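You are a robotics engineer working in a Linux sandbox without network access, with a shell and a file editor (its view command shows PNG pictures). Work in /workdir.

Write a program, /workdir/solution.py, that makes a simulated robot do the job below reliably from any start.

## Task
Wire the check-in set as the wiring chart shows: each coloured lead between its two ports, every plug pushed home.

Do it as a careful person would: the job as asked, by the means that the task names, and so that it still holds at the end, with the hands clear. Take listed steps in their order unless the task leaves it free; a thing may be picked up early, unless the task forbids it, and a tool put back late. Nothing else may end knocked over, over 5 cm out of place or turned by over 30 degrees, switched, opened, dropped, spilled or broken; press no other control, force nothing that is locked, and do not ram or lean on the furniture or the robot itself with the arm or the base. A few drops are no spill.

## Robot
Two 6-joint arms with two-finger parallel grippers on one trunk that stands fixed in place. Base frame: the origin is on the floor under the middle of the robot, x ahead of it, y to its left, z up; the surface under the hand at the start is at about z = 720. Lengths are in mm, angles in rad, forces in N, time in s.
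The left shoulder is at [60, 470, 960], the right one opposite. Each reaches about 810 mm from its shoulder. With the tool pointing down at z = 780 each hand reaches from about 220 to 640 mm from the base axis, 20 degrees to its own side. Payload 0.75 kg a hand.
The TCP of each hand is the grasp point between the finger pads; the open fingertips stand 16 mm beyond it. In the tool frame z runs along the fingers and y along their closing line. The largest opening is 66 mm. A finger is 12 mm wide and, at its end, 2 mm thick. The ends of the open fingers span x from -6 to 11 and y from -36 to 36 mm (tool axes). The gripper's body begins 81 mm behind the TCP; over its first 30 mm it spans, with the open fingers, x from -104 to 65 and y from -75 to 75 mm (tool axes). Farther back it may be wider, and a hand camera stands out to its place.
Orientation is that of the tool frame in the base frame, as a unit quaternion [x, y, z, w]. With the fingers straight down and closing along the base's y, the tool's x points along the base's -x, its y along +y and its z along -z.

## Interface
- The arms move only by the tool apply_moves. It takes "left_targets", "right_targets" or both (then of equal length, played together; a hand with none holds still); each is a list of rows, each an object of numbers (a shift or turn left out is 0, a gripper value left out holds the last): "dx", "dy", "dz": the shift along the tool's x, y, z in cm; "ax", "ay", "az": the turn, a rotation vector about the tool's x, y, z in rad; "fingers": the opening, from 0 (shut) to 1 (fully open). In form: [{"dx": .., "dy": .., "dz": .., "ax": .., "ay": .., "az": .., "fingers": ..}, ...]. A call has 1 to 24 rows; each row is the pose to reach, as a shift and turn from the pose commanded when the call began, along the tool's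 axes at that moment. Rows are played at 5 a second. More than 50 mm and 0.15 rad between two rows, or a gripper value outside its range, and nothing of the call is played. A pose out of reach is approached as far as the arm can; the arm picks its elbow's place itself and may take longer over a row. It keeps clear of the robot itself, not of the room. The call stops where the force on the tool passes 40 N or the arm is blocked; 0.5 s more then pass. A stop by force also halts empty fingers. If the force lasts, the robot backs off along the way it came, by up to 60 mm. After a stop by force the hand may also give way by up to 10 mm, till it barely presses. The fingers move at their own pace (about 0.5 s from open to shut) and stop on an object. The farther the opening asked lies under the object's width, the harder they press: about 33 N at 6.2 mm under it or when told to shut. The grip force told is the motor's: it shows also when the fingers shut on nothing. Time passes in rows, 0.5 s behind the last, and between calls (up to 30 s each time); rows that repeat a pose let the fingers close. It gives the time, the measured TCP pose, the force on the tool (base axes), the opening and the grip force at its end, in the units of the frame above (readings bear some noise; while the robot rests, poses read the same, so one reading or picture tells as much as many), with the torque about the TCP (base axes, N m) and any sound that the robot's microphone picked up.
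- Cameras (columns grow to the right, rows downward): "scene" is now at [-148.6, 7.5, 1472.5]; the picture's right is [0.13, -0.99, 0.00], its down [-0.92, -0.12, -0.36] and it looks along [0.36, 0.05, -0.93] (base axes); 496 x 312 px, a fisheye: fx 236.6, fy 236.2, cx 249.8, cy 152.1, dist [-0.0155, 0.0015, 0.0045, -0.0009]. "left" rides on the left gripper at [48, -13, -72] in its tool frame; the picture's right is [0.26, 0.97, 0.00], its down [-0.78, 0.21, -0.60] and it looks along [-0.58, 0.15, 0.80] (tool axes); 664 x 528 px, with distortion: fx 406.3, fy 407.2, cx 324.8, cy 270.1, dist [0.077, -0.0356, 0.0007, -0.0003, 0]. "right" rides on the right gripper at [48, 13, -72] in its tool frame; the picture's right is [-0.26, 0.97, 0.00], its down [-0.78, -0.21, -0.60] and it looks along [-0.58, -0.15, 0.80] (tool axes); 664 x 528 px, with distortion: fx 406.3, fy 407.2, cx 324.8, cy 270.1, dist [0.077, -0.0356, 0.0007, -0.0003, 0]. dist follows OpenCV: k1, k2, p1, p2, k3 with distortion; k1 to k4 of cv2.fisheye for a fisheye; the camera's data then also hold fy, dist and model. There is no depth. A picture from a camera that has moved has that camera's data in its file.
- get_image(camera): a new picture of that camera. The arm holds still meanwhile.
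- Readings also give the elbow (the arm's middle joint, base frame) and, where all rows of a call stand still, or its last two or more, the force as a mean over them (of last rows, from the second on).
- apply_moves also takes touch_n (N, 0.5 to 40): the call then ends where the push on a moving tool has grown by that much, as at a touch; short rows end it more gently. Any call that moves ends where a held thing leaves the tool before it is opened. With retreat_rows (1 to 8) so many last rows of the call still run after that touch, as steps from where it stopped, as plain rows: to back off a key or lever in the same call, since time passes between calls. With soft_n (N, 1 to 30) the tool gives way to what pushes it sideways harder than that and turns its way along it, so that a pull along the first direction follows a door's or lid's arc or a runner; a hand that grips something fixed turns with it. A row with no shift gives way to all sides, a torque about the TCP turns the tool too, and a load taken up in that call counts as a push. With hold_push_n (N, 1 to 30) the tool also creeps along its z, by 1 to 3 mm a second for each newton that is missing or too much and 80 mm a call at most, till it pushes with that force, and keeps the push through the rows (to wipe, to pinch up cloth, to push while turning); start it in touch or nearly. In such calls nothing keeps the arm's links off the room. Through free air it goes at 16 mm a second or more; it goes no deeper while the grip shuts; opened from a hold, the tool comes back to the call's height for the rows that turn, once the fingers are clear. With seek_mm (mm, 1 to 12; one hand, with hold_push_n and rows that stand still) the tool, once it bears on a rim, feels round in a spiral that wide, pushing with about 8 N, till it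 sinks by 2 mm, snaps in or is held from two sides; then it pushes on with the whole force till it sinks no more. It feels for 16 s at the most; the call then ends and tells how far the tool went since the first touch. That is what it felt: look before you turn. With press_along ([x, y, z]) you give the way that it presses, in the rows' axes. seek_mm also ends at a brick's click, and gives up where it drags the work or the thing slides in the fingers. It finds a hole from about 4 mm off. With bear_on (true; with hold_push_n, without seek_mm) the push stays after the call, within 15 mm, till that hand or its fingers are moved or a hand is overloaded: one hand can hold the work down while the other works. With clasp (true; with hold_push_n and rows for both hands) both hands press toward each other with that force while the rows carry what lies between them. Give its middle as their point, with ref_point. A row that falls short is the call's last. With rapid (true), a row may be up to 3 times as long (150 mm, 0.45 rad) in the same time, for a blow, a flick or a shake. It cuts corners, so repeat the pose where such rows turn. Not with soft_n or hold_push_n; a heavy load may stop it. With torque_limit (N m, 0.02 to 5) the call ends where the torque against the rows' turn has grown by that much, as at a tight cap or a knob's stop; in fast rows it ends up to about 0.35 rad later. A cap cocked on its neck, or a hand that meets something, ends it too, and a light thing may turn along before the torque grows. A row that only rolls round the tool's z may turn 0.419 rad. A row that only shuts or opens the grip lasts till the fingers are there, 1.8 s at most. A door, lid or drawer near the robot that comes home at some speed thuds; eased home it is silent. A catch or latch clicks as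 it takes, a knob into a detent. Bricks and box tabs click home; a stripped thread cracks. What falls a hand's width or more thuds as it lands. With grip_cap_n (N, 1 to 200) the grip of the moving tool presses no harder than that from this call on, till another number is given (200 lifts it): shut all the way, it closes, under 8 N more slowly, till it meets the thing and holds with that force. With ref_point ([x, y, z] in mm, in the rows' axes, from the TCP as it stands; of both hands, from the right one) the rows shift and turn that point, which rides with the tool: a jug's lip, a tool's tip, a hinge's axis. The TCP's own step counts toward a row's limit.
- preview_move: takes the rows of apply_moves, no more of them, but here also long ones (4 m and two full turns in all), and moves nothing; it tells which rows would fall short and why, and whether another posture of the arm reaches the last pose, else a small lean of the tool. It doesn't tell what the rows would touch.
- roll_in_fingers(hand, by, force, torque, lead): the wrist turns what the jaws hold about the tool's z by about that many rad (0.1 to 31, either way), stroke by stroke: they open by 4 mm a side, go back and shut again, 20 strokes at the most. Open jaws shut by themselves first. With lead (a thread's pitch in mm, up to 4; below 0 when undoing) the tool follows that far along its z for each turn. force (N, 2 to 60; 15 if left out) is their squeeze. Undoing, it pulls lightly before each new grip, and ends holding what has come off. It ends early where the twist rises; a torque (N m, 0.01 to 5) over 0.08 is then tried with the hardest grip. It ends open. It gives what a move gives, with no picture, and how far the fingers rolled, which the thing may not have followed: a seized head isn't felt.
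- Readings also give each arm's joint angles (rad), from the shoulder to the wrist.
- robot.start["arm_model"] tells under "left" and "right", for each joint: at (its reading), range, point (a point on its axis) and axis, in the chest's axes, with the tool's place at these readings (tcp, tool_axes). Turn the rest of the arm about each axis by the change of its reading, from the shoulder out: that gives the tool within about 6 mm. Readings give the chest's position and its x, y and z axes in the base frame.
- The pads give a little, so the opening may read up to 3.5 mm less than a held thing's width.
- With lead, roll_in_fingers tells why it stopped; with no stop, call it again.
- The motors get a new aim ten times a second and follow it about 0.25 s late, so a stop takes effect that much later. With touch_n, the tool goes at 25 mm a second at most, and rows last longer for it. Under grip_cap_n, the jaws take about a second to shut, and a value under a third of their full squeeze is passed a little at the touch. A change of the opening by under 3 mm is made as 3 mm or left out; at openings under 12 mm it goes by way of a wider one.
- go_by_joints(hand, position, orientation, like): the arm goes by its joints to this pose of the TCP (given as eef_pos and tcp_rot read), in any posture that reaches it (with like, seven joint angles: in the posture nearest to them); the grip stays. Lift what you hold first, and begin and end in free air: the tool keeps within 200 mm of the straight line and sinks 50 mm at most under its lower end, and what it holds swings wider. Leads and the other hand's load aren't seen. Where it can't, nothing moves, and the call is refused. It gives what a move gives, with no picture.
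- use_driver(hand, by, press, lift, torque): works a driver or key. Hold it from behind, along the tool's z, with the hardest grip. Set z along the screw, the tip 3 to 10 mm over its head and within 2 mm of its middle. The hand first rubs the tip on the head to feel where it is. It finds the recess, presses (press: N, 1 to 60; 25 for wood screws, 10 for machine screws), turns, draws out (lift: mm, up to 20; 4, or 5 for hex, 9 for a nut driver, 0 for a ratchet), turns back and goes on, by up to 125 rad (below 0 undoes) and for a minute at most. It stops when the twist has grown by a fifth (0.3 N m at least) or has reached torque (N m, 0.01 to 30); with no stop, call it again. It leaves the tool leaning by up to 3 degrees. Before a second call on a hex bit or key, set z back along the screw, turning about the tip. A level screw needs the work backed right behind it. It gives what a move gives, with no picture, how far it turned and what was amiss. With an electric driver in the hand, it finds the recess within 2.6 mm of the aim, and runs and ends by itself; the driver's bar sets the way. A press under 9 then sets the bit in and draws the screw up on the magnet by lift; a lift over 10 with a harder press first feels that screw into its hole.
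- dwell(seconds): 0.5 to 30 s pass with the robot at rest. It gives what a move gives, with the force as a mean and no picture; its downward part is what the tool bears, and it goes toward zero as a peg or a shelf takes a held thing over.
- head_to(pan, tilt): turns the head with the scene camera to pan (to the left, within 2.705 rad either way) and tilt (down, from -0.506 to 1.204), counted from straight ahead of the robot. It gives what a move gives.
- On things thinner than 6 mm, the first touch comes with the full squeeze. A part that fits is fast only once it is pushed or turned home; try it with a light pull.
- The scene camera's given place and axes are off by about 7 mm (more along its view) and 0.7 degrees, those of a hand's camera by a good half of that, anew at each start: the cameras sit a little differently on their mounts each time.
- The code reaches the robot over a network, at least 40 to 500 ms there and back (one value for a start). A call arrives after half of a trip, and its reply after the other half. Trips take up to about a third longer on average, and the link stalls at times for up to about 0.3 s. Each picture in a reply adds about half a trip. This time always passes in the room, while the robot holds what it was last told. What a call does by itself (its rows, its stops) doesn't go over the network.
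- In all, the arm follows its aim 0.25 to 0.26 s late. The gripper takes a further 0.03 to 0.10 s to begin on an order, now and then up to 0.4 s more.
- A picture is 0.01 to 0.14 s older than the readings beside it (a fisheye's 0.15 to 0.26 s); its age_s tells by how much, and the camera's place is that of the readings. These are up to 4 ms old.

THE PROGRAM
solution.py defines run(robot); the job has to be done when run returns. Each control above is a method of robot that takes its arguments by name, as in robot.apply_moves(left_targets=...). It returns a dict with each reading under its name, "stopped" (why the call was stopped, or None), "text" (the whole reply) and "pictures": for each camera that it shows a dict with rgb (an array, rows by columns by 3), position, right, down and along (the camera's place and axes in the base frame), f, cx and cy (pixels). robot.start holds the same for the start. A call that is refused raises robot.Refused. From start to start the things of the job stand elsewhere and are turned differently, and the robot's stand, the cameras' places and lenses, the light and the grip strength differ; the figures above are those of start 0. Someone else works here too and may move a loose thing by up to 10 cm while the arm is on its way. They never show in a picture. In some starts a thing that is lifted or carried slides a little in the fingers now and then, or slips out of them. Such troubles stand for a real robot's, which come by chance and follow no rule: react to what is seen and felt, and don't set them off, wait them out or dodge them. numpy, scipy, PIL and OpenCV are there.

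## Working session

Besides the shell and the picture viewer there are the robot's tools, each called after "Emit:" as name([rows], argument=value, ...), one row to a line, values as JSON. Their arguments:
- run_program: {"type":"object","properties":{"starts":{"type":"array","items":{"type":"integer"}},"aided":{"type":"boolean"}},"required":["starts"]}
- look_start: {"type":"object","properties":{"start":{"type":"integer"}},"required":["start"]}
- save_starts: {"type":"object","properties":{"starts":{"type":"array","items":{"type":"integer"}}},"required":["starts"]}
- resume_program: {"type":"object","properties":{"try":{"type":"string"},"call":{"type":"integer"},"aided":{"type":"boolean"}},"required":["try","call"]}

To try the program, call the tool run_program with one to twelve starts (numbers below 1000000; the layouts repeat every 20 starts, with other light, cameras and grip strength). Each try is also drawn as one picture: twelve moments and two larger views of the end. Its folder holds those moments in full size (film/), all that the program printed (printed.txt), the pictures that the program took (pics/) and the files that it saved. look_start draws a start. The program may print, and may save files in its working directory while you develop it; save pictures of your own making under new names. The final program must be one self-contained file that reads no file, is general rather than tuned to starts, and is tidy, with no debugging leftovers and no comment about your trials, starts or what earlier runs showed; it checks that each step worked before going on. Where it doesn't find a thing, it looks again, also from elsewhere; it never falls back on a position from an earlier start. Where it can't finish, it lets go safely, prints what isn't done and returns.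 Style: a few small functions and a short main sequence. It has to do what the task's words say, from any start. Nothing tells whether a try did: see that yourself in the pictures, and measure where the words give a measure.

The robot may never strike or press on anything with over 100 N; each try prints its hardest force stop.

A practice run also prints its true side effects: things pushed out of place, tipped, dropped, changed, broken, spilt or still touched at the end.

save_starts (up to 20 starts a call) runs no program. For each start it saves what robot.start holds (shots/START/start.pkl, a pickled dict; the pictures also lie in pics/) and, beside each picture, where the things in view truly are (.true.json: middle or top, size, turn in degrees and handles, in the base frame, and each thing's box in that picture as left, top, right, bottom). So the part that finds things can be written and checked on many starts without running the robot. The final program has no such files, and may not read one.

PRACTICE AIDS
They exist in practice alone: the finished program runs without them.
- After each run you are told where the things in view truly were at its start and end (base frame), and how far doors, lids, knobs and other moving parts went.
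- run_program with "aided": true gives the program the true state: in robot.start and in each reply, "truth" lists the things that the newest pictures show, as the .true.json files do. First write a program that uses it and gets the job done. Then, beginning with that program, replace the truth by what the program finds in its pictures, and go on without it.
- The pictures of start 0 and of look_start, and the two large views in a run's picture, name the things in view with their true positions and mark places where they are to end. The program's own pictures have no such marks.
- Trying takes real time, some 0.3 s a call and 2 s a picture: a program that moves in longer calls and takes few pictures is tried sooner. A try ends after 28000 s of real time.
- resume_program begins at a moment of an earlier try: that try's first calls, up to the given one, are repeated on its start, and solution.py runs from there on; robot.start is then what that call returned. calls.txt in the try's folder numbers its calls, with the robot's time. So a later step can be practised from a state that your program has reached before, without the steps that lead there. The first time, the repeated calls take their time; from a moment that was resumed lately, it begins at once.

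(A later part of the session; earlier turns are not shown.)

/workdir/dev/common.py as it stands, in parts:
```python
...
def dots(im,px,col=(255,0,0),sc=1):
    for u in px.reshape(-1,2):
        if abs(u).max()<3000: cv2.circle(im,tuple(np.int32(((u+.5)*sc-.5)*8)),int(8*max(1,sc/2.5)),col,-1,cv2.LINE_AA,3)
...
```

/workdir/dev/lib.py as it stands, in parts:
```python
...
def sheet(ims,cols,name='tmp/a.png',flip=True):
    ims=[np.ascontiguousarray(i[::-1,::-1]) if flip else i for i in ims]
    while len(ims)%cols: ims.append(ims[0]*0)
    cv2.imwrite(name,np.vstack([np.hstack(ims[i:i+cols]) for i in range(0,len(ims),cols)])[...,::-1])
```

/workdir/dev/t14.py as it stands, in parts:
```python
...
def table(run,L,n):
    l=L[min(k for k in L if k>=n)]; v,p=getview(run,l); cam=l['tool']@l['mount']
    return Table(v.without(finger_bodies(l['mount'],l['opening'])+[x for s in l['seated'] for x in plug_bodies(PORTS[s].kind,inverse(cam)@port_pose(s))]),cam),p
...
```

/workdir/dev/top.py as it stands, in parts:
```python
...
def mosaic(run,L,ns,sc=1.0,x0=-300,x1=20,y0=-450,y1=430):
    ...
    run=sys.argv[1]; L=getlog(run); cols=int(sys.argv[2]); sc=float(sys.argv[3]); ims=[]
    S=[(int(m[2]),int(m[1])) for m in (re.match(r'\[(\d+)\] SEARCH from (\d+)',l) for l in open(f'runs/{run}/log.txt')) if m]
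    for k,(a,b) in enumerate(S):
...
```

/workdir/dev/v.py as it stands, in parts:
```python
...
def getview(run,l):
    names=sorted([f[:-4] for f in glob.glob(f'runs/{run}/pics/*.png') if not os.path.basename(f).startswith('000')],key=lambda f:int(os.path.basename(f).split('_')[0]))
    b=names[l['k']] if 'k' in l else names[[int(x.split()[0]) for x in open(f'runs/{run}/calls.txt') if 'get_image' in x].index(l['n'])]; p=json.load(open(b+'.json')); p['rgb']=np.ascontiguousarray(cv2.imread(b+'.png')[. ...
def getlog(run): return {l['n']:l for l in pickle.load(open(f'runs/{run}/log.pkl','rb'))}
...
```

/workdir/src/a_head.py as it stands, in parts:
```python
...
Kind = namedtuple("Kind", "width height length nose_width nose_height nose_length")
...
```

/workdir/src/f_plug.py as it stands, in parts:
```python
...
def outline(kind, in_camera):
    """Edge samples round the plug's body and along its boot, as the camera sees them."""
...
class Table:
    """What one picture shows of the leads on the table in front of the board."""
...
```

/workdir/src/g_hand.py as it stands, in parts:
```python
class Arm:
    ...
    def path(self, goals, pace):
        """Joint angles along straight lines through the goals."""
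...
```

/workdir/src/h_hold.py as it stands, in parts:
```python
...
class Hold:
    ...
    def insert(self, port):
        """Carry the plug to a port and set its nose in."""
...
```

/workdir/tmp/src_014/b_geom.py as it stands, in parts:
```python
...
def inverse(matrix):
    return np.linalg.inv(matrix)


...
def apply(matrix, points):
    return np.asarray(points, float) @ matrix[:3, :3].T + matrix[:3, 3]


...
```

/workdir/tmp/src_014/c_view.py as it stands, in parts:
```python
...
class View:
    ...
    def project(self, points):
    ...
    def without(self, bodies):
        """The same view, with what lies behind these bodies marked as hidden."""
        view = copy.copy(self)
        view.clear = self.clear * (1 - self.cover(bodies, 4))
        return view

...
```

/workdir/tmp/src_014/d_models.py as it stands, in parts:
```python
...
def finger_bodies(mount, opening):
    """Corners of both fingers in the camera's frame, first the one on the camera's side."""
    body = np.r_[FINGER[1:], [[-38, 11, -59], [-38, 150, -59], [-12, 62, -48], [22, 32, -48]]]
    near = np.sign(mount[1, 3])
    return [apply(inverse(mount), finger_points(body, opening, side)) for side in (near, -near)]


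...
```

```bash
cd /workdir && cat dev/lib.py | head -40; cat > dev/top0.py <<'EOF'
import sys,re; sys.path.insert(0,'dev')
from top import *
ims=[]
for run in sys.argv[3:]:
    L=getlog(run)
    S=[(int(m[2]),int(m[1])) for m in (re.match(r'\[(\d+)\] SEARCH from (\d+)',l) for l in open(f'runs/{run}/log.txt')) if m]
    a,b=S[0]; im=mosaic(run,L,[n for n in L if a<n<=b],float(sys.argv[2])); cv2.putText(im,f"{run}",(5,18),0,.6,(0,255,255),2); ims.append(im)
sheet(ims,int(sys.argv[1]),flip=False)
EOF
python3 dev/top0.py 2 0.9 016_start4 016_start5 016_start6 016_start7 016_start8 016_start9 016_start10 016_start11
```

```text
import glob, pickle, os
_here=os.path.dirname(os.path.abspath(__file__))
for _f in sorted(glob.glob(_here+'/../src/*.py')): exec(compile(open(_f).read(),_f,'exec'))
np.set_printoptions(suppress=True,precision=2,linewidth=170)
def load(run):
    L=pickle.load(open(f'runs/{run}/log.pkl','rb'))
    for l in L: l['p']=l['r']['pictures'][l['side']]
    return L
def picpose(p):
    T=np.eye(4); T[:3,:3]=Rotation.from_matrix(np.array([p['right'],p['down'],p['along']]).T).as_matrix(); T[:3,3]=p['position']; return T
def readpose(la,side): return pose(la[side+'_eef_pos'],Rotation.from_quat(la[side+'_tcp_rot']).as_rotvec())
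def dots(im,px,col=(255,0,0),sc=1):
    for u in px.reshape(-1,2):
        if abs(u).max()<3000: cv2.circle(im,tuple(np.int32(((u+.5)*sc-.5)*8)),int(8*max(1,sc/2.5)),col,-1,cv2.LINE_AA,3)
def sheet(ims,cols,name='tmp/a.png',flip=True):
    ims=[np.ascontiguousarray(i[::-1,::-1]) if flip else i for i in ims]
    while len(ims)%cols: ims.append(ims[0]*0)
    cv2.imwrite(name,np.vstack([np.hstack(ims[i:i+cols]) for i in range(0,len(ims),cols)])[...,::-1])
```

View /workdir/tmp/a.png

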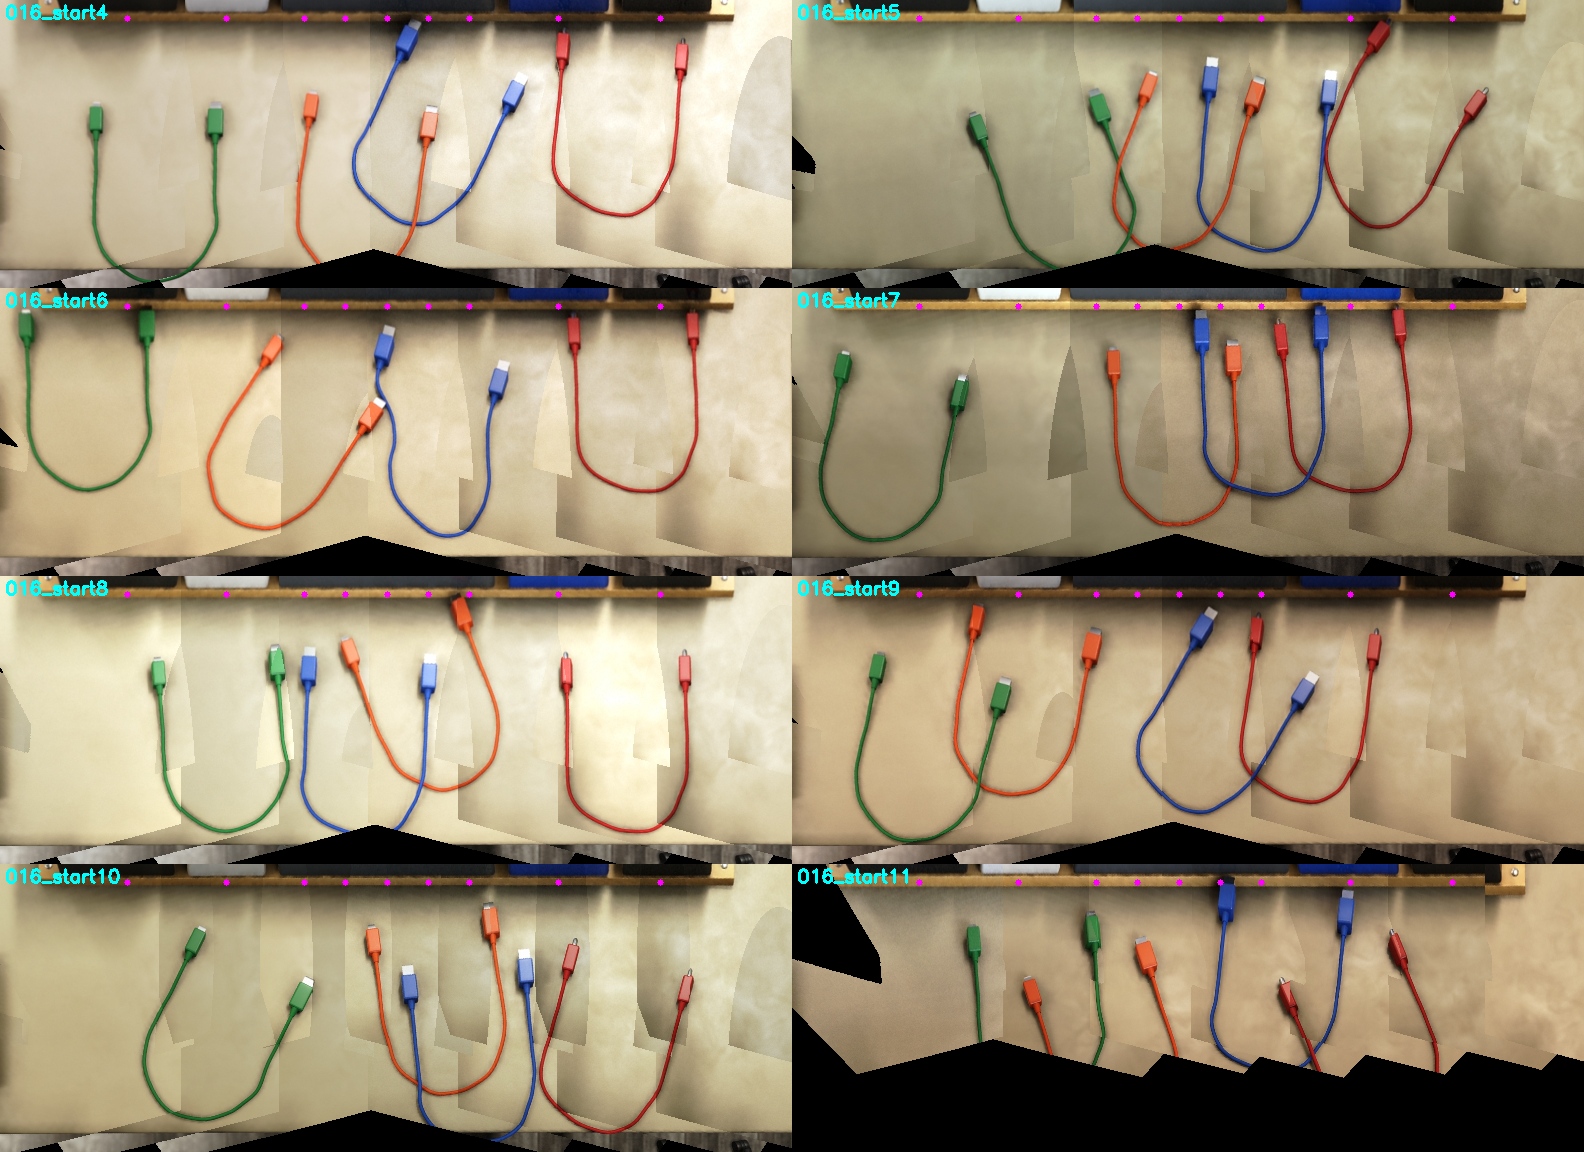

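```bash
cd /workdir && cat dev/t14.py; grep -n "LAND" runs/016_start11/log.txt runs/016_start4/log.txt runs/016_start7/log.txt | cut -c1-150 | head -40; cat > dev/t15.py <<'EOF'
import sys; sys.path.insert(0,'dev')
from v import *
ims=[]
for a in sys.argv[1:]:
    run,n=a.split(':'); L=getlog(run); l=L[min(k for k in L if k>=int(n))]; v,p=getview(run,l); cam=l['tool']@l['mount']
    t=Table(v.without(finger_bodies(l['mount'],l['opening'])),cam)
    r,g,b=np.moveaxis(t.rgb/(t.rgb.max(axis=2,keepdims=True)+40),2,0); f=r-g-abs(g-b)
    im=p['rgb'].copy(); m=im.copy()//2
    for th,c in ((0.075,(0,255,0)),(0.14,(255,255,0)),(0.2,(255,0,0))): m[f>th]=c
    for z in (0,12):
        pts=np.array([(-4,y,z) for y in range(-400,400,4)],float); q=apply(inverse(cam),pts); dots(m,v.project(q[q[:,2]>30]),(255,0,255),1)
    ims+= [cv2.resize(i,None,fx=.6,fy=.6,interpolation=cv2.INTER_AREA) for i in (im,m)]
sheet(ims,4)
EOF
python3 dev/t15.py 016_start11:187 016_start4:42 016_start7:479 016_start7:845 016_start6:278 016_start12:81
```

```text
import sys; sys.path.insert(0,'dev')
from v import *
import time
# t14.py run n,n,n colour x y ... : cords round a plug from logged looks
def table(run,L,n):
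    l=L[min(k for k in L if k>=n)]; v,p=getview(run,l); cam=l['tool']@l['mount']
    return Table(v.without(finger_bodies(l['mount'],l['opening'])+[x for s in l['seated'] for x in plug_bodies(PORTS[s].kind,inverse(cam)@port_pose(s))]),cam),p
def draw(cords,kind,ld=None,sc=3):
    im=np.full((136*sc,94*sc,3),255,np.uint8); P=lambda x,y:(int((47-y)*sc),int((56-x)*sc))
    for x,y,z in cords[np.argsort(cords[:,2])]: cv2.rectangle(im,P(x+1,y+1),P(x-1,y-1),(int(z*5.5),0,int(255-z*5.5)),-1)
    cv2.rectangle(im,P(0,kind.width/2),P(-kind.length,-kind.width/2),(0,160,0),2)
    if ld: xc=15.5-kind.length+ld[0]; cv2.rectangle(im,P(xc+6,ld[1]+ld[3]/2+2),P(xc-6,ld[1]-ld[3]/2-2),(0,0,0),2)
    return im
if __name__=='__main__':
    ims=[]
    for spec in sys.argv[1:]:
        run,ns,col,x,y=spec.split(':'); L=getlog(run); T=[table(run,L,int(n)) for n in ns.split(',')]; t0=time.time()
        fits=[next((p for p in t.plugs(set(LEADS)) if p.colour==col and np.hypot(*(p.pose[:2,3]-(int(x),int(y))))<20),None) for t,_ in T]
        best=max(filter(None,fits),key=lambda f:f.quality); cords=cords_round([(t,f or best) for (t,_),f in zip(T,fits)])
        W=sorted(landings(best.kind),key=lambda w:w[1]-room(cords,best.kind,w[0]))
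        print(spec,[f and round(f.quality,2) for f in fits],len(cords),[(tuple(w[0]),round(room(cords,best.kind,w[0]),1)) for w in W[:2]],round(time.time()-t0,1))
        ims.append(np.hstack([cv2.resize(T[0][1]['rgb'][::-1,::-1],(513,408)),draw(cords,best.kind,W[0][0])]))
    sheet(ims,2,flip=False)
runs/016_start11/log.txt:7:[29] LAND Landing(along=0, across=0, height=0, opening=32.9) 782 5.0
runs/016_start11/log.txt:45:[106] LAND Landing(along=0, across=0, height=0, opening=30.0) 3503 5.0
runs/016_start11/log.txt:87:[192] LAND Landing(along=-42, across=0, height=0, opening=14) 170 5.0
runs/016_start11/log.txt:97:[225] LAND Landing(along=0, across=0, height=0, opening=30.0) 418 5.0
runs/016_start11/log.txt:144:[322] LAND Landing(along=0, across=0, height=0, opening=32.9) 2138 5.0
runs/016_start11/log.txt:181:[396] LAND Landing(along=0, across=0, height=0, opening=28.9) 2097 5.0
runs/016_start11/log.txt:218:[473] LAND Landing(along=38.8, across=-6, height=0, opening=0) 59 5.0
runs/016_start11/log.txt:236:[521] LAND Landing(along=0, across=0, height=0, opening=28.9) 882 5.0
runs/016_start11/log.txt:272:[594] LAND Landing(along=-42, across=0, height=0, opening=14) 960 5.0
runs/016_start11/log.txt:309:[665] LAND Landing(along=0, across=0, height=0, opening=31.9) 0 5.0
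runs/016_start4/log.txt:7:[47] LAND Landing(along=-42, across=0, height=0, opening=14) 123 5.0
runs/016_start4/log.txt:21:[94] LAND Landing(along=8, across=0, height=0, opening=32.9) 2082 5.0
runs/016_start4/log.txt:60:[193] LAND Landing(along=0, across=0, height=0, opening=30.0) 1341 5.0
runs/016_start4/log.txt:71:[227] LAND Landing(along=0, across=0, height=0, opening=32.9) 3422 5.0
runs/016_start4/log.txt:109:[305] LAND Landing(along=0, across=0, height=0, opening=30.0) 0 5.0
runs/016_start4/log.txt:147:[384] LAND Landing(along=0, across=0, height=0, opening=31.9) 1218 5.0
runs/016_start4/log.txt:184:[465] LAND Landing(along=-42, across=0, height=0, opening=14) 351 5.0
runs/016_start4/log.txt:194:[498] LAND Landing(along=0, across=0, height=0, opening=28.9) 374 5.0
runs/016_start4/log.txt:231:[570] LAND Landing(along=0, across=0, height=0, opening=30.0) 358 5.0
runs/016_start4/log.txt:269:[644] LAND Landing(along=-42, across=0, height=0, opening=14) 134 5.0
runs/016_start4/log.txt:307:[717] LAND Landing(along=0, across=0, height=0, opening=28.9) 677 5.0
runs/016_start7/log.txt:7:[44] LAND Landing(along=0, across=0, height=0, opening=30.0) 3862 5.0
runs/016_start7/log.txt:47:[154] LAND Landing(along=0, across=0, height=0, opening=32.9) 4000 5.0
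runs/016_start7/log.txt:84:[248] LAND Landing(along=0, across=0, height=0, opening=32.9) 45 5.0
runs/016_start7/log.txt:123:[327] LAND Landing(along=-4, across=0, height=0, opening=30.0) 0 5.0
runs/016_start7/log.txt:161:[405] LAND Landing(along=0, across=0, height=0, opening=28.9) 3549 5.0
runs/016_start7/log.txt:200:[484] LAND Landing(along=-42, across=0, height=0, opening=14) 73 5.0
runs/016_start7/log.txt:212:[516] LAND Landing(along=0, across=0, height=0, opening=31.9) 896 5.0
runs/016_start7/log.txt:224:[548] LAND Landing(along=-42, across=0, height=0, opening=14) 2061 5.0
runs/016_start7/log.txt:233:[578] LAND Landing(along=-42, across=0, height=0, opening=14) 511 5.0
runs/016_start7/log.txt:285:[673] LAND Landing(along=0, across=0, height=0, opening=31.9) 0 5.0
runs/016_start7/log.txt:331:[848] LAND Landing(along=0, across=0, height=0, opening=31.9) 5480 0.0
runs/016_start7/log.txt:345:[886] LAND Landing(along=0, across=0, height=0, opening=31.9) 5674 0.0
runs/016_start7/log.txt:360:[917] LAND Landing(along=0, across=0, height=0, opening=31.9) 1156 5.0
runs/016_start7/log.txt:423:[1022] LAND Landing(along=-42, across=0, height=0, opening=14) 11231 5.0
```

View /workdir/tmp/a.png

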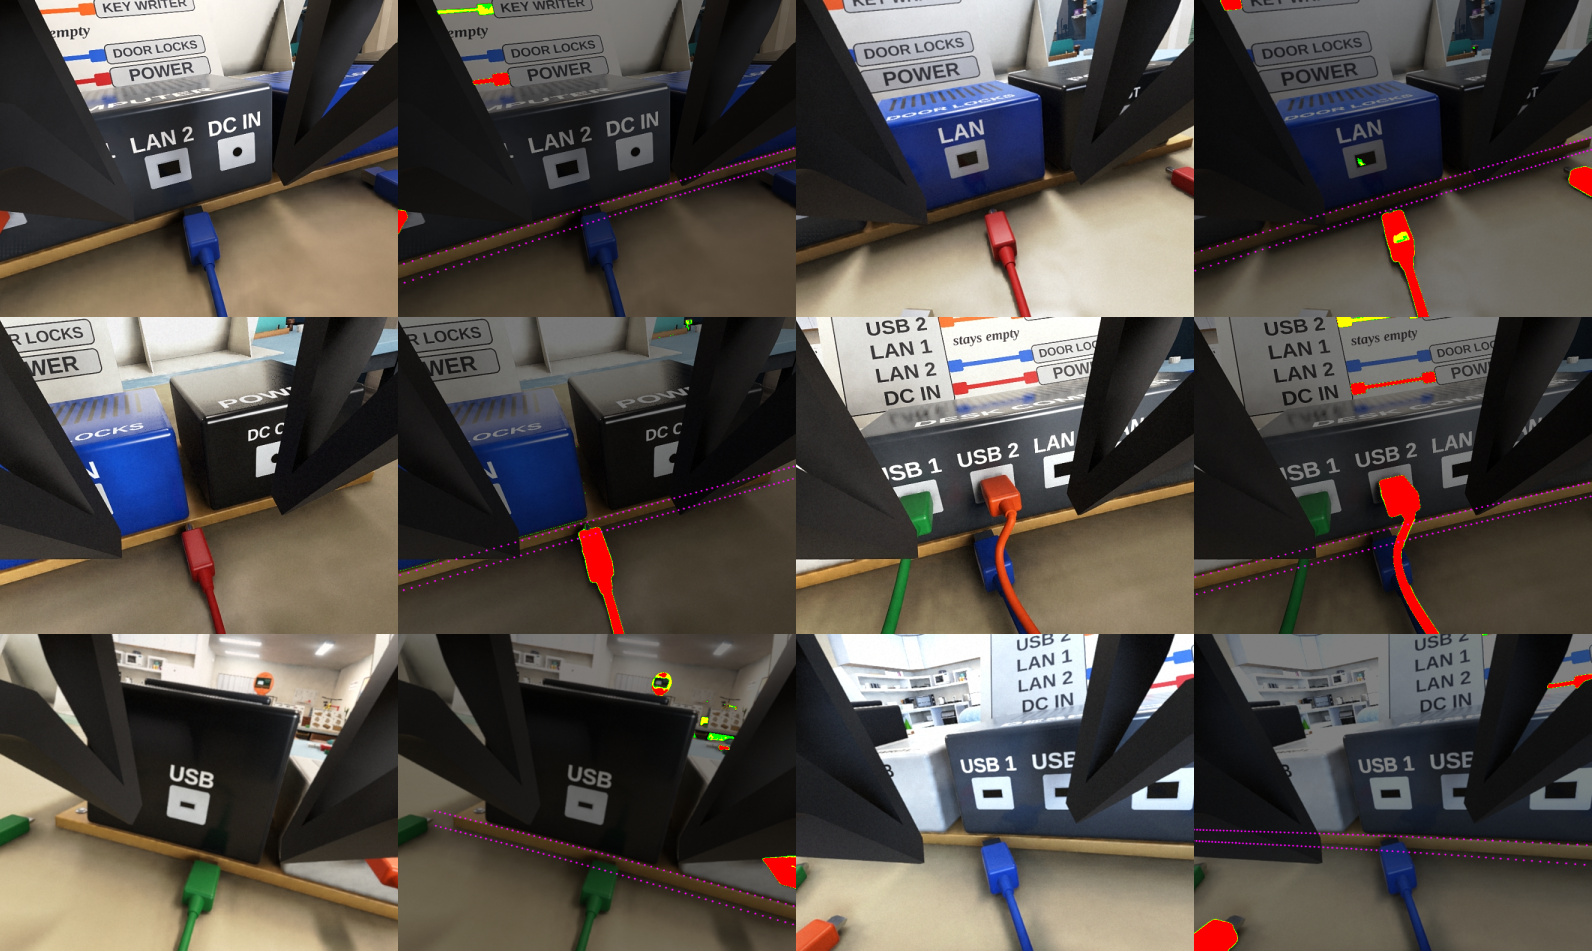

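```bash
cd /workdir && sed -n 84,96p runs/016_start11/log.txt | cut -c1-220; python3 - <<'EOF'
import sys; sys.path.insert(0,'dev')
from v import *
for run,n in (('016_start11',192),('016_start4',47),('016_start7',484)):
    L=getlog(run); print([k for k in L if n-8<k<=n]); l=L[n]; c=l['cords']; print(c.min(0),c.max(0),c.mean(0),len(c))
EOF
python3 dev/t14.py 016_start11:188,190,192:blue:-14:-55 016_start4:43,45,47:red:-21:-197 016_start7:480,482,484:red:-9:-244 016_start7:544,546,548:blue:-14:2
```

```text
[171] DONE [104] l30 oC [-112, 167, 13] f-0.1 in@15 ok@18/0.7,-0.3 x-0.6 KEY WRITER
[186] SEARCH from 171 [('rDC', [-116, -116, 24], 1.0), ('rDC', [-63, -238, 22], 1.0), ('bLAN', [-14, -55, -6], 0.98), ('bLAN', [-29, -186, -6], 0.97), ('gC', [-55, 230, 5], 0.82), ('gA', [-44, 98, 5], 0.81)]
[186] PICK [186] r30 bLAN [-14, -55, -6]
[192] LAND Landing(along=-42, across=0, height=0, opening=14) 170 5.0
[197]   refit (28, 28) [ 0.3  0.2  0.  -0.1  0.   0.1] tips [-58.1  -0.4  18.8]
[201]   refit (46, 55) [ 1.2 -0.3  0.1  0.1  0.3  3.1] tips [-35.4  11.7   0.2]
[203]   refit (45, 56) [ 0.3 -0.1  0.1 -0.2 -0.1  2. ] tips [-35.5  13.    0.3]
[204]    REPLY stopped in row 7 (right hand): the force on the tool passed its limit at 40 N (the readings are from after the stop); the commanded pose is now the measured one
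[205]   refit (40, 56) [-0.3  0.4  0.1 -0.5 -0.2 -0.7] tips [-36.4  12.1   0.2]
[208] PICKED False 29.7 (40, 56)
[208] DONE [186] r30 bLAN [-14, -55, -6] L(-42,0,0,14)r5 nopick
[223] SEARCH from 208 [('rDC', [-63, -238, 22], 1.0), ('gA', [-44, 98, 5], 1.0), ('bLAN', [-29, -186, -6], 0.97), ('rDC', [-116, -115, 24], 0.96), ('bLAN', [-13, -39, -3], 0.93), ('gC', [-55, 230, 4], 0.52)]
[223] PICK [223] l30 gC [-55, 230, 4]
[186, 188, 190, 192]
[-70  -2   2] [48 12 44] [-7.99  4.98 25.74] 170
[41, 43, 45, 47]
[-70  -2   2] [28 14 44] [-7.92  4.   18.23] 123
[478, 480, 482, 484]
[-20  -2   2] [10  6 32] [-0.74  0.74 13.75] 73
016_start11:188,190,192:blue:-14:-55 [np.float64(0.9), np.float64(1.0), None] 170 [((24, 0, 0, 31.9), np.float64(5.0)), ((28, 0, 0, 31.9), np.float64(5.0))] 0.7
016_start4:43,45,47:red:-21:-197 [np.float64(0.91), np.float64(0.98), None] 123 [((38.8, 0, 0, 0), np.float64(5.0)), ((38.8, -6, 0, 0), np.float64(5.0))] 0.6
016_start7:480,482,484:red:-9:-244 [np.float64(0.94), np.float64(1.0), None] 73 [((36, 0, 0, 28.9), np.float64(5.0)), ((38.8, 0, 0, 0), np.float64(5.0))] 0.4
016_start7:544,546,548:blue:-14:2 [np.float64(0.98), np.float64(0.8), None] 2828 [((40.8, 0, 0, 0), np.float64(5.0)), ((40.8, -6, 0, 0), np.float64(5.0))] 0.5
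```

View /workdir/tmp/a.png

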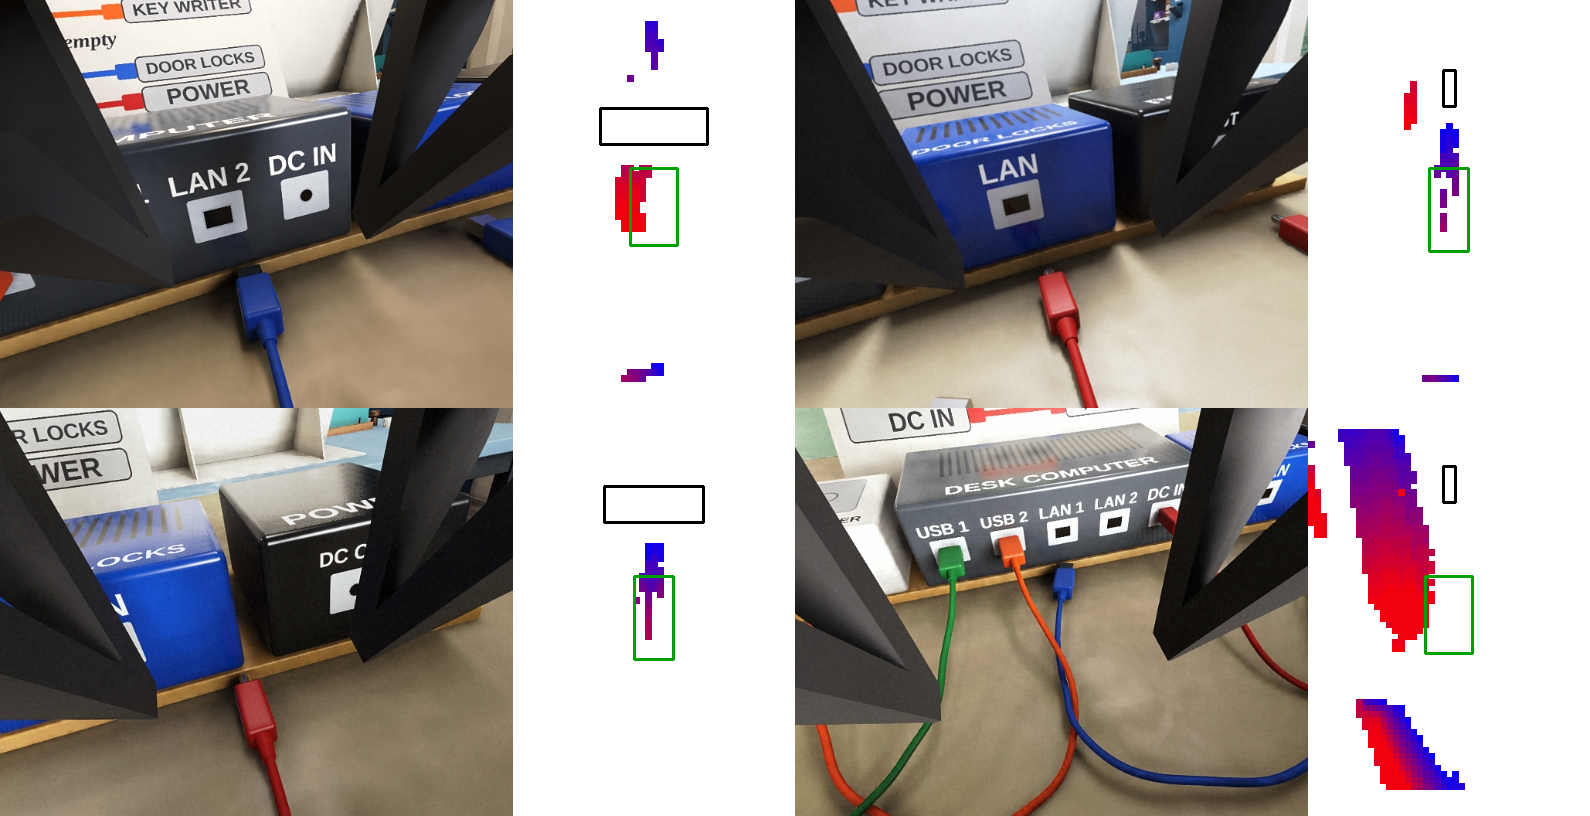

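```bash
cd /workdir && cat > dev/t16.py <<'EOF'
import sys; sys.path.insert(0,'dev')
from v import *
from t14 import table
ims=[]
for a in sys.argv[1:]:
    run,n=a.split(':'); L=getlog(run); n=int(n); col,kind,P=L[n]['plug']; kind=Kind(*kind)
    for k in (n-4,n-2,n):
        t,p=table(run,L,k); im=p['rgb'].copy(); im[t.view.clear==0]//=2; c=t.to_camera@P
        dots(im,t.view.project(apply(c,outline(kind,c)[:,0])),(255,255,0),1); print(k,L[k]['m'],L[k]['tool'][:3,3],L[k]['angles'])
        ims.append(cv2.resize(im,None,fx=.75,fy=.75,interpolation=cv2.INTER_AREA))
sheet(ims,3)
EOF
python3 dev/t16.py 016_start11:192 016_start4:47 016_start7:484
```

```text
188 89 [-59.57 -52.36  69.16] [ 0.92  0.57  1.81 -0.84  0.62  1.66]
190 90 [-33.86 -15.99  72.9 ] [ 0.78  0.74  1.35 -0.1   0.96  0.94]
192 50 [-45.1  -87.72  67.94] [ 0.69  0.6   1.65 -0.11  0.81  0.86]
43 47 [ -70.75 -193.7    69.95] [ 0.74  0.41  2.14 -1.01  0.44  1.83]
45 46 [ -45.44 -162.47   67.51] [ 0.62  0.56  1.72 -0.08  0.79  0.89]
47 34 [ -53.92 -228.55   64.6 ] [ 0.49  0.47  1.92 -0.05  0.68  0.74]
480 20 [ -51.35 -244.7    71.93] [ 0.55  0.37  2.13 -0.54  0.37  1.01]
482 47 [ -36.53 -205.1    69.85] [ 0.54  0.51  1.81 -0.09  0.72  0.57]
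484 45 [ -39.54 -276.41   65.94] [ 0.39  0.44  1.95 -0.09  0.65  0.43]
```

View /workdir/tmp/a.png

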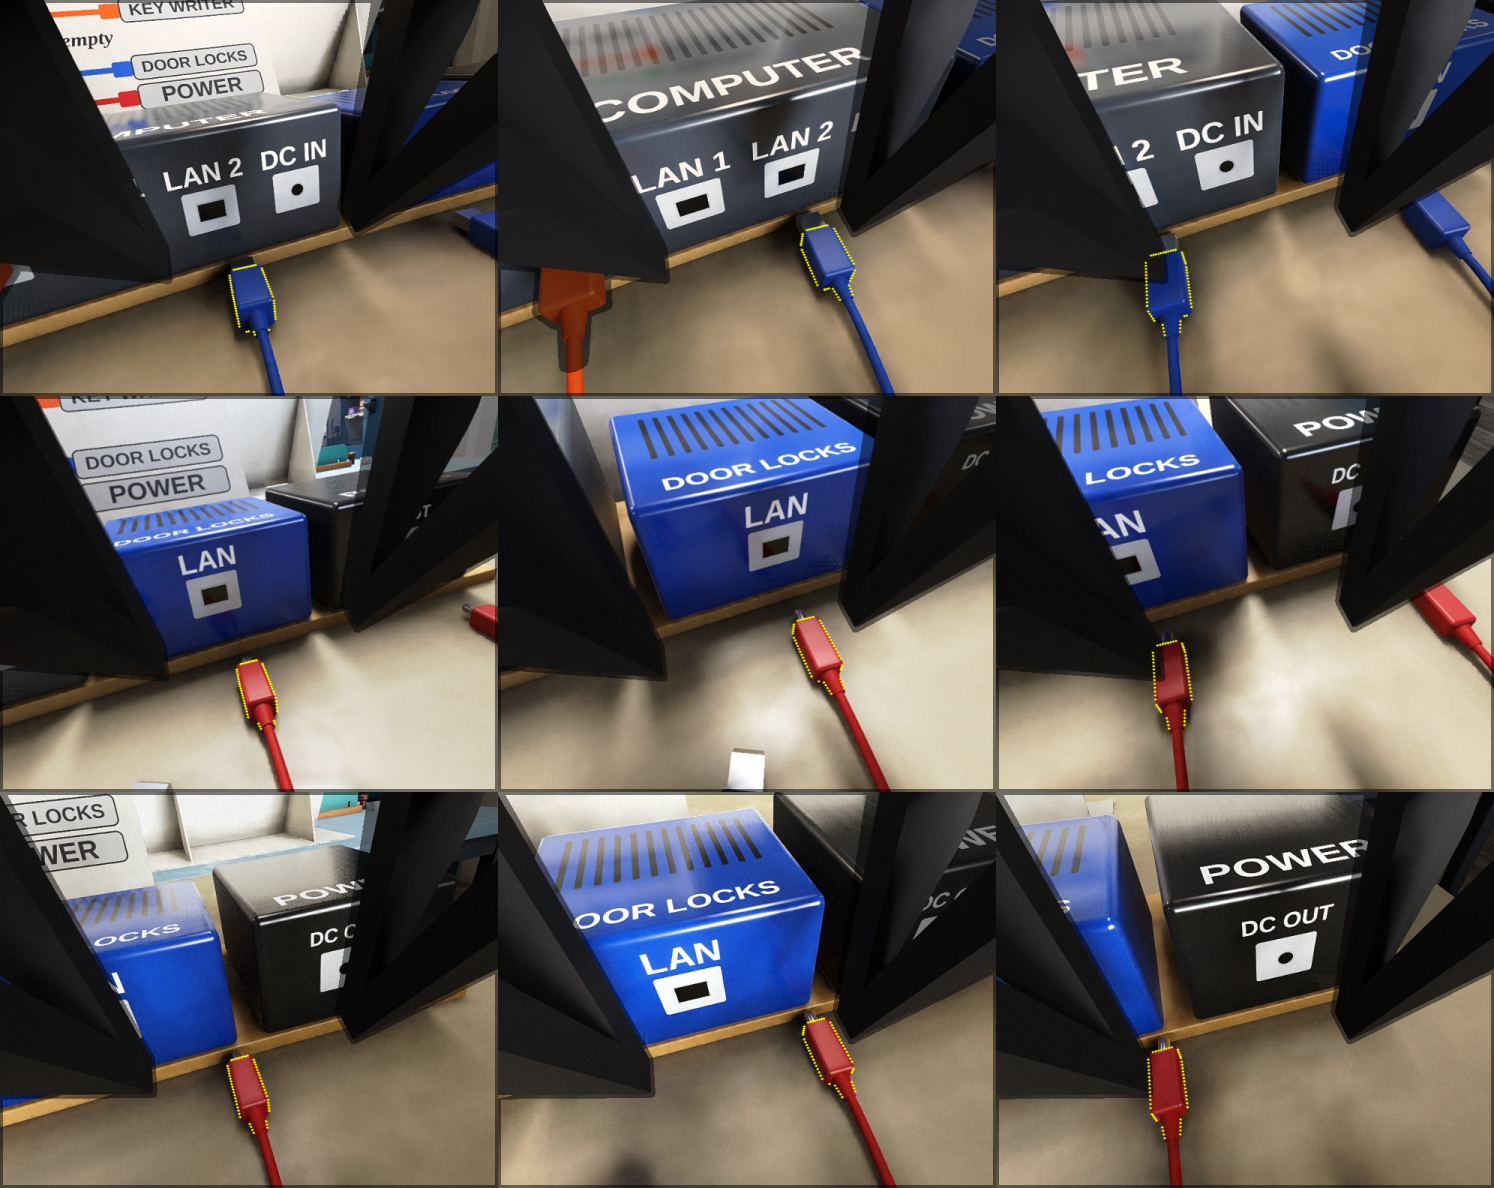

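```bash
cd /workdir && show(){ awk -v a=$2 -v b=$3 -F'[][]' '$2>=a && $2<=b' runs/$1/log.txt | grep -v SEARCH | cut -c1-175; echo; }; show 016_start6 151 185; show 016_start15 312 340; show 016_start11 467 518; show 016_start4 41 75
```

```text
[151] PICK [151] r30 oA [-112, 11, -34]
[157] LAND Landing(along=38.8, across=-6, height=0, opening=0) 3031 5.0
[160]   refit (25, 29) [ 0.4 -0.1 -0.3  0.1 -0.   0.3] tips [20.3 -6.6 18.1]
[164]   refit (2, 57) [ 0.  0.  0. -0.  0. -0.] tips [-6.7 -0.5 -0.6]
[166]   refit (1, 55) [ 0.  0.  0. -0.  0. -0.] tips [-14.    1.3  -0.3]
[168]   refit (0, 55) [ 0.  0.  0. -0.  0. -0.] tips [-14.1   1.1  -0.3]
[171] PICKED False 30.9 (0, 55)
[171] DONE [151] r30 oA [-112, 11, -34] missing1 L(39,-6,0,0)r5 nopick

[312] PICK [312] r30 rDC [-34, -222, -22]
[318] LAND Landing(along=38.8, across=-12, height=0, opening=0) 141 5.0
[323]   refit (25, 25) [ 0.7  0.5 -0.1  0.  -0.  -0.2] tips [ 19.3 -13.3  17.1]
[325]    REPLY stopped in row 1 (right hand): the force on the tool passed its limit at 48 N (the readings are from after the stop); the commanded pose is now the measured one
[328]   refit (1, 50) [-0.  0.  0. -0.  0. -0.] tips [-8.9 -0.5  0.5]
[330]   refit (3, 50) [-0.  0.  0. -0.  0. -0.] tips [-13.7  -0.4   0. ]
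[332]   refit (2, 50) [-0.  0.  0. -0.  0. -0.] tips [-15.   -0.1  -0. ]
[335] PICKED False 26.6 (2, 50)
[335] DONE [312] r30 rDC [-34, -222, -22] L(39,-12,0,0)r5 nopick

[467] PICK [467] r35 rDC [-60, -241, -6]
[473] LAND Landing(along=38.8, across=-6, height=0, opening=0) 59 5.0
[478]   refit (29, 29) [-0.5 -0.1 -0.   0.  -0.   0.2] tips [20.1 -7.8 16.3]
[482]   refit (44, 47) [0.7 1.5 0.2 0.3 0.1 0. ] tips [-13.6  -1.2   0.5]
[484]   refit (47, 48) [-0.2 -0.1 -0.1  0.2  0.1 -0.1] tips [-14.7  -0.1  -0.2]
[487]   nose [-57.8 -51.1  -9.5   0.4  -0.3  -5.7] in [ 15.7  -0.2 -12.8   0.1   0.2   0.3] (32, 32) 1 m 0 True True w 11.8 truth [ -81. -240.   31.] est [ -80.5 -238.8   31.4
[487] PICKED True 11.8 (32, 32)
[489]   nose [-45.9  -0.2  36.2   0.5   0.1  -0.4] in [ 15.6  -0.1 -12.9   0.2   0.4   0.4] (32, 32) 1 m 45 True True w 11.8 truth [ -68. -304.   77.] est [ -68.8 -304.    77.
[491]   nose [-44.8   0.2 -18.9   0.3  -0.6  -0.4] in [ 15.7  -0.2 -12.9   0.2   0.4   0.2] (31, 31) 1 m 30 True True w 11.8 truth [ -67. -303.   22.] est [ -67.7 -303.6   21.
[494] PUT [ -55. -304.]
[494] DONE [467] r35 rDC [-60, -241, -6] L(39,-6,0,0)r5 put
[495]    REPLY right hand out of reach, approached as far as the arm can: row 2 (row 2: the arm can't take that pose from this posture; short by 4.0 mm and 0.017 rad)
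[504] PICK [504] r20 bLAN [-29, -186, -6]
[507]    REPLY stopped in row 3 (right hand): the force on the tool passed its limit at 47 N (the readings are from after the stop); the commanded pose is now the measured one
[509] PICKED False 60.1 (52, 52)
[509] DONE [504] r20 bLAN [-29, -186, -6] nopick

[41] PICK [41] r30 rDC [-21, -197, -5]
[47] LAND Landing(along=-42, across=0, height=0, opening=14) 123 5.0
[52]   refit (23, 23) [ 0.7 -0.   0.1 -0.  -0.1  0.1] tips [-60.2  -2.5  16.6]
[56]   refit (19, 50) [-0.  0.  0. -0.  0. -0.] tips [-25.2   9.9   0.2]
[58]   refit (8, 49) [-0.  0.  0. -0.  0. -0.] tips [-22.4   4.6   0.2]
[60]   refit (7, 50) [-0.  0.  0. -0.  0. -0.] tips [-22.2   3.9   0.1]
[63]   nose [-14.8  -7.8 -14.2  -0.1   0.3  -5.1] in [ 21.5   0.  -13.2   0.    0.    0. ] (13, 24) 2 m 16 False True w 11.9 truth [ -26. -196.   27.] est [ -37.7 -195.7   26.
[63] PICKED True 11.9 (13, 24)
[65]   nose [-40.5  -1.2  37.4  -0.4   0.2  -0.2] in [ 21.5   0.  -13.2   0.    0.    0. ] (11, 24) 2 m 111 False True w 11.9 truth [-52. -92.  79.] est [-63.4 -93.1  78.4] ti
[67]   nose [-45.6  -0.9  39.6  -0.5  -0.1   0.1] in [ 21.5   0.  -13.2   0.    0.    0. ] (12, 26) 2 m 111 False True w 11.9 truth [-57. -92.  81.] est [-68.5 -92.9  80.6] ti
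[69]   nose [-47.7   0.1 -19.3   0.   -0.1   0.3] in [ 21.5   0.  -13.2   0.    0.    0. ] (9, 22) 2 m 32 False True w 11.9 truth [-58. -91.  22.] est [-70.6 -92.   21.6] tilt
[72] PUT [-55. -92.]
[72] DONE [41] r30 rDC [-21, -197, -5] L(-42,0,0,14)r5 put
```

```bash
cd /workdir && show(){ awk -v a=$2 -v b=$3 -F'[][]' '$2>=a && $2<=b' runs/$1/log.txt | grep -v SEARCH | cut -c1-175; echo; }; show 016_start6 726 750; show 016_start12 41 66; show 016_start15 611 630; show 016_start15 803 843; tail -22 runs/016_start13/log.txt | head -6 | cut -c1-200
```

```text
[726] PICK [726] l35 gC [-12, 401, 2]
[728] LAND Landing(along=0, across=0, height=0, opening=30.0) 0 5.0
[733]   refit (44, 53) [ 1.6  0.2 -0.5 -0.2  0.2  0.1] tips [-10.4   0.2  22.1]
[735]   refit (38, 49) [-0.   0.1 -0.3  0.1 -0.1 -0.1] tips [-3.4 -3.5  3.4]
[737]   refit (42, 48) [-0.1  0.2 -0.2 -0.1 -0.   0.1] tips [-3.5 -2.3  2.4]
[739]   refit (41, 48) [ 0.1 -0.1  0.  -0.   0.1 -0. ] tips [-3.4 -1.3  1.8]
[742]   nose [-15.8 112.8 -16.7  -0.2  -0.2   0.6] in [  4.5   0.3 -16.5   0.1   1.4  -1.5] (34, 42) 1 m 0 True False w 12.9 truth [-37. 401.  25.] est [-36.8 401.   24.2] til
[742] PICKED True 12.9 (34, 42)
[744]   nose [-39.1  -1.2  44.6   0.   -1.6   0.5] in [  3.9   0.2 -16.1   0.5   1.3  -2. ] (34, 43) 1 m 27 True False w 12.9 truth [-61. 286.  85.] est [-60.1 287.1  85. ] ti
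[745]   nose [-39.2  -1.4  44.8   0.1  -1.6   0.2] in [  3.9   0.1 -16.    0.6   1.3  -2.3] (38, 42) 1 m 29 True False w 12.9 truth [-61. 286.  85.] est [-60.2 287.1  85.3] ti
[747]   nose [-51.7   3.7  34.8   0.4   1.3   0.2] in [  3.3  -0.1 -15.8   0.7   2.3  -2.1] (38, 43) 1 m 25 True False w 12.9 truth [-73. 291.  76.] est [-72.7 292.2  76.2] ti
[749]   nose [-45.4   1.9 -20.6   0.3  -0.6   0.2] in [  4.1   0.  -16.4   0.9   2.   -2.1] (38, 43) 1 m 26 True False w 12.9 truth [-67. 290.  20.] est [-66.4 290.3  20.1] ti

[41] PICK [41] r30 bLAN [-52, -41, -15]
[45] LAND Landing(along=0, across=0, height=0, opening=31.9) 379 5.0
[50]   refit (53, 59) [-0.1  0.1  0.1 -0.5 -0.2 -0.2] tips [-14.2  -2.9  15.9]
[52]   refit (40, 57) [-0.1 -0.1  0.1 -0.1 -0.  -0.1] tips [-14.    0.1   0.4]
[55]   nose [-46.1   1.3 -10.    0.4   0.1 -16.3] in [ 13.3  -0.4 -11.7   0.2   0.4  -0.4] (38, 38) 1 m 32 True True w 14.9 truth [-69. -38.  31.] est [-69.  -38.   31.1] tilt
[55] PICKED True 14.9 (38, 38)
[57]   nose [-37.8   0.4  44.    0.6  -0.3  -0.2] in [ 13.3  -0.4 -11.7   0.2   0.4  -0.4] (14, 35) 2 m 79 False True w 14.9 truth [ -62. -189.   85.] est [ -61.7 -189.5   84.
[59]   nose [-44.5   1.6  39.5   0.2   0.1  -0.2] in [ 13.2  -0.4 -11.7   0.2   0.4  -0.6] (30, 38) 1 m 82 True True w 14.9 truth [ -68. -188.   81.] est [ -68.4 -188.3   80.6
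[61]   nose [-44.7  -1.6 -22.5  -0.2  -0.3   0.1] in [ 13.8  -0.5 -11.9   0.2  -0.5  -0.5] (35, 38) 1 m 40 True True w 14.9 truth [ -69. -191.   19.] est [ -68.6 -191.6   18.4
[64] PUT [ -55. -190.]
[64] DONE [41] r30 bLAN [-52, -41, -15] put

[611] PICK [611] r30 rDC [-82, -344, -21]
[613] LAND Landing(along=0, across=0, height=0, opening=28.9) 0 5.0
[618]   refit (53, 53) [-0.5 -0.1  0.5  0.2 -0.2  0.3] tips [-16.1  -0.2  18.6]
[620]   refit (49, 50) [-0.3  0.2  0.   0.2 -0.2 -0.1] tips [-15.9  -0.6   0.2]
[623]   nose [-76.7 -43.1 -10.8  -0.1  -1.  -22.4] in [ 14.9  -0.4 -12.8   0.2  -1.   -1.1] (34, 34) 1 m 0 True True w 11.9 truth [-102. -338.   29.] est [ -97.9 -338.4   29.8
[623] PICKED True 11.9 (34, 34)
[625]   nose [-50.2   4.4  38.1   0.6  -0.4   0.2] in [ 15.4  -0.6 -13.    0.2  -1.4  -1.1] (35, 35) 1 m 51 True True w 11.9 truth [ -73. -300.   79.] est [ -73.1 -299.7   79.
[627]   nose [-48.7  -1.4 -22.4   0.1   0.    0.3] in [ 15.3  -0.5 -12.9   0.2  -1.5  -1. ] (35, 35) 1 m 31 True True w 11.9 truth [ -73. -305.   20.] est [ -71.6 -305.5   18.
[630] PUT [ -55. -304.]
[630] DONE [611] r30 rDC [-82, -344, -21] put

[803] PICK [803] r20 rDC [-55, -309, -29]
[805] LAND Landing(along=0, across=0, height=0, opening=28.9) 6 5.0
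[809]   refit (54, 54) [0.  0.3 0.1 0.2 0.1 0.1] tips [-15.8  -0.3  17.7]
[811]   refit (55, 55) [0.6 0.  0.  0.2 0.1 0.1] tips [-15.1   1.   -0.3]
[814]   nose [-54.3  -7.4 -13.2   0.8   0.8 -29.8] in [ 10.4  -0.2 -12.4   0.4   0.9  -0.1] (39, 39) 1 m 16 True True w 11.9 truth [ -75. -301.   29.] est [ -74.2 -300.    28.
[814] PICKED True 11.9 (39, 39)
[816]   nose [-44.1   0.3  39.1   0.5  -0.   -0.4] in [ 10.3  -0.2 -12.3   0.7   0.9  -0.2] (38, 39) 1 m 0 True True w 11.9 truth [ -66. -303.   81.] est [ -67.  -303.6   80.1
[817]   nose [-44.    0.3  39.1   0.7  -0.2  -0.3] in [ 10.4  -0.2 -12.3   0.9   0.7  -0.1] (36, 40) 1 m 0 True True w 11.9 truth [ -66. -303.   81.] est [ -66.9 -303.6   80. 
[819]   nose [-32.6   1.4   4.6  -0.3   0.3   0.5] in [ 10.4  -0.2 -12.3   1.    0.6  -0.1] (38, 40) 1 m 33 True True w 11.9 truth [ -55. -303.   45.] est [ -55.5 -302.8   45.
[821]   nose [-19.7  -0.3   5.8   0.1  -0.    0.4] in [ 10.4  -0.2 -12.3   1.1   0.4  -0.1] (39, 40) 1 m 24 True True w 11.9 truth [ -42. -305.   46.] est [ -42.6 -304.4   46.
[827]    creep -2.0 [-2.1  1.2 -1.1] [0.6 0. ]
[828]    creep 1.0 [-2.   0.9 -2.1] [0.2 0.4]
[829]    creep 4.0 [-2.   0.8 -2.4] [-0.1  1.1]
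[830]    press 5 0 [-1.7  0.3 -2.2] [-0.4  0.8 -0.4] 11.9
[831]   nose [-1.8  1.1  4.2 -0.8 -4.4 -0.2] in [ 10.3  -0.1 -11.9   0.7  -4.7   0.1] (37, 40) 1 m 18 True True w 11.9 truth [ -24. -303.   43.] est [ -24.6 -302.8   43.5] til
[833] FELT POWER True [ 1.8 -0.4 -1.8]
[835]   nose [-30.5  -0.8   1.   -0.1  -1.6   0.1] in [ 10.3  -0.1 -11.7   0.5  -6.4   0.3] (40, 40) 1 m 31 True False w 11.9 truth [ -53. -305.   41.] est [ -53.4 -304.8   41
[835] ENTER POWER False
[836]   nose [-30.6  -0.8   1.1  -0.2  -1.8   0.1] in [ 10.3  -0.1 -11.7   0.4  -6.6   0.3] (40, 41) 1 m 32 True False w 11.9 truth [ -53. -305.   41.] est [ -53.5 -304.9   41
[838]   nose [-47.6  18.1  36.9   0.   -0.1  -0.3] in [ 10.4  -0.1 -11.7   0.4  -6.7   0.4] (41, 41) 1 m 26 True False w 11.9 truth [ -70. -286.   78.] est [ -70.5 -285.7   77
[840]   nose [-47.1  20.5 -17.8  -0.4  -2.1   0.3] in [ 10.3  -0.1 -11.4   0.4  -8.9   0.3] (39, 41) 1 m 31 True False w 11.9 truth [ -69. -284.   22.] est [ -70.  -283.6   22
[843] PUT [ -55. -284.]
[843] DONE [803] r20 rDC [-55, -309, -29] f1.8 NOIN@5 put

                              ~~~~~^^^^^^^^^^^^^^^^^^^^^^^^^^
  File "solution.py", line 1064, in pick_up
    found = survey(arm, plug, pitch, seated)
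  File "solution.py", line 1033, in survey
    if not arm.move(*([] if tables else [pose((0, 0, 50)) @ hover]), hover, opening=60):
           ~~~~~~~~^^^^^^^^^^^^^^^^^^^^^^^^^^^^^^^^^^^^^^^^^^^^^^^^^^^^^^^^^^^^^^^^^^^^
```

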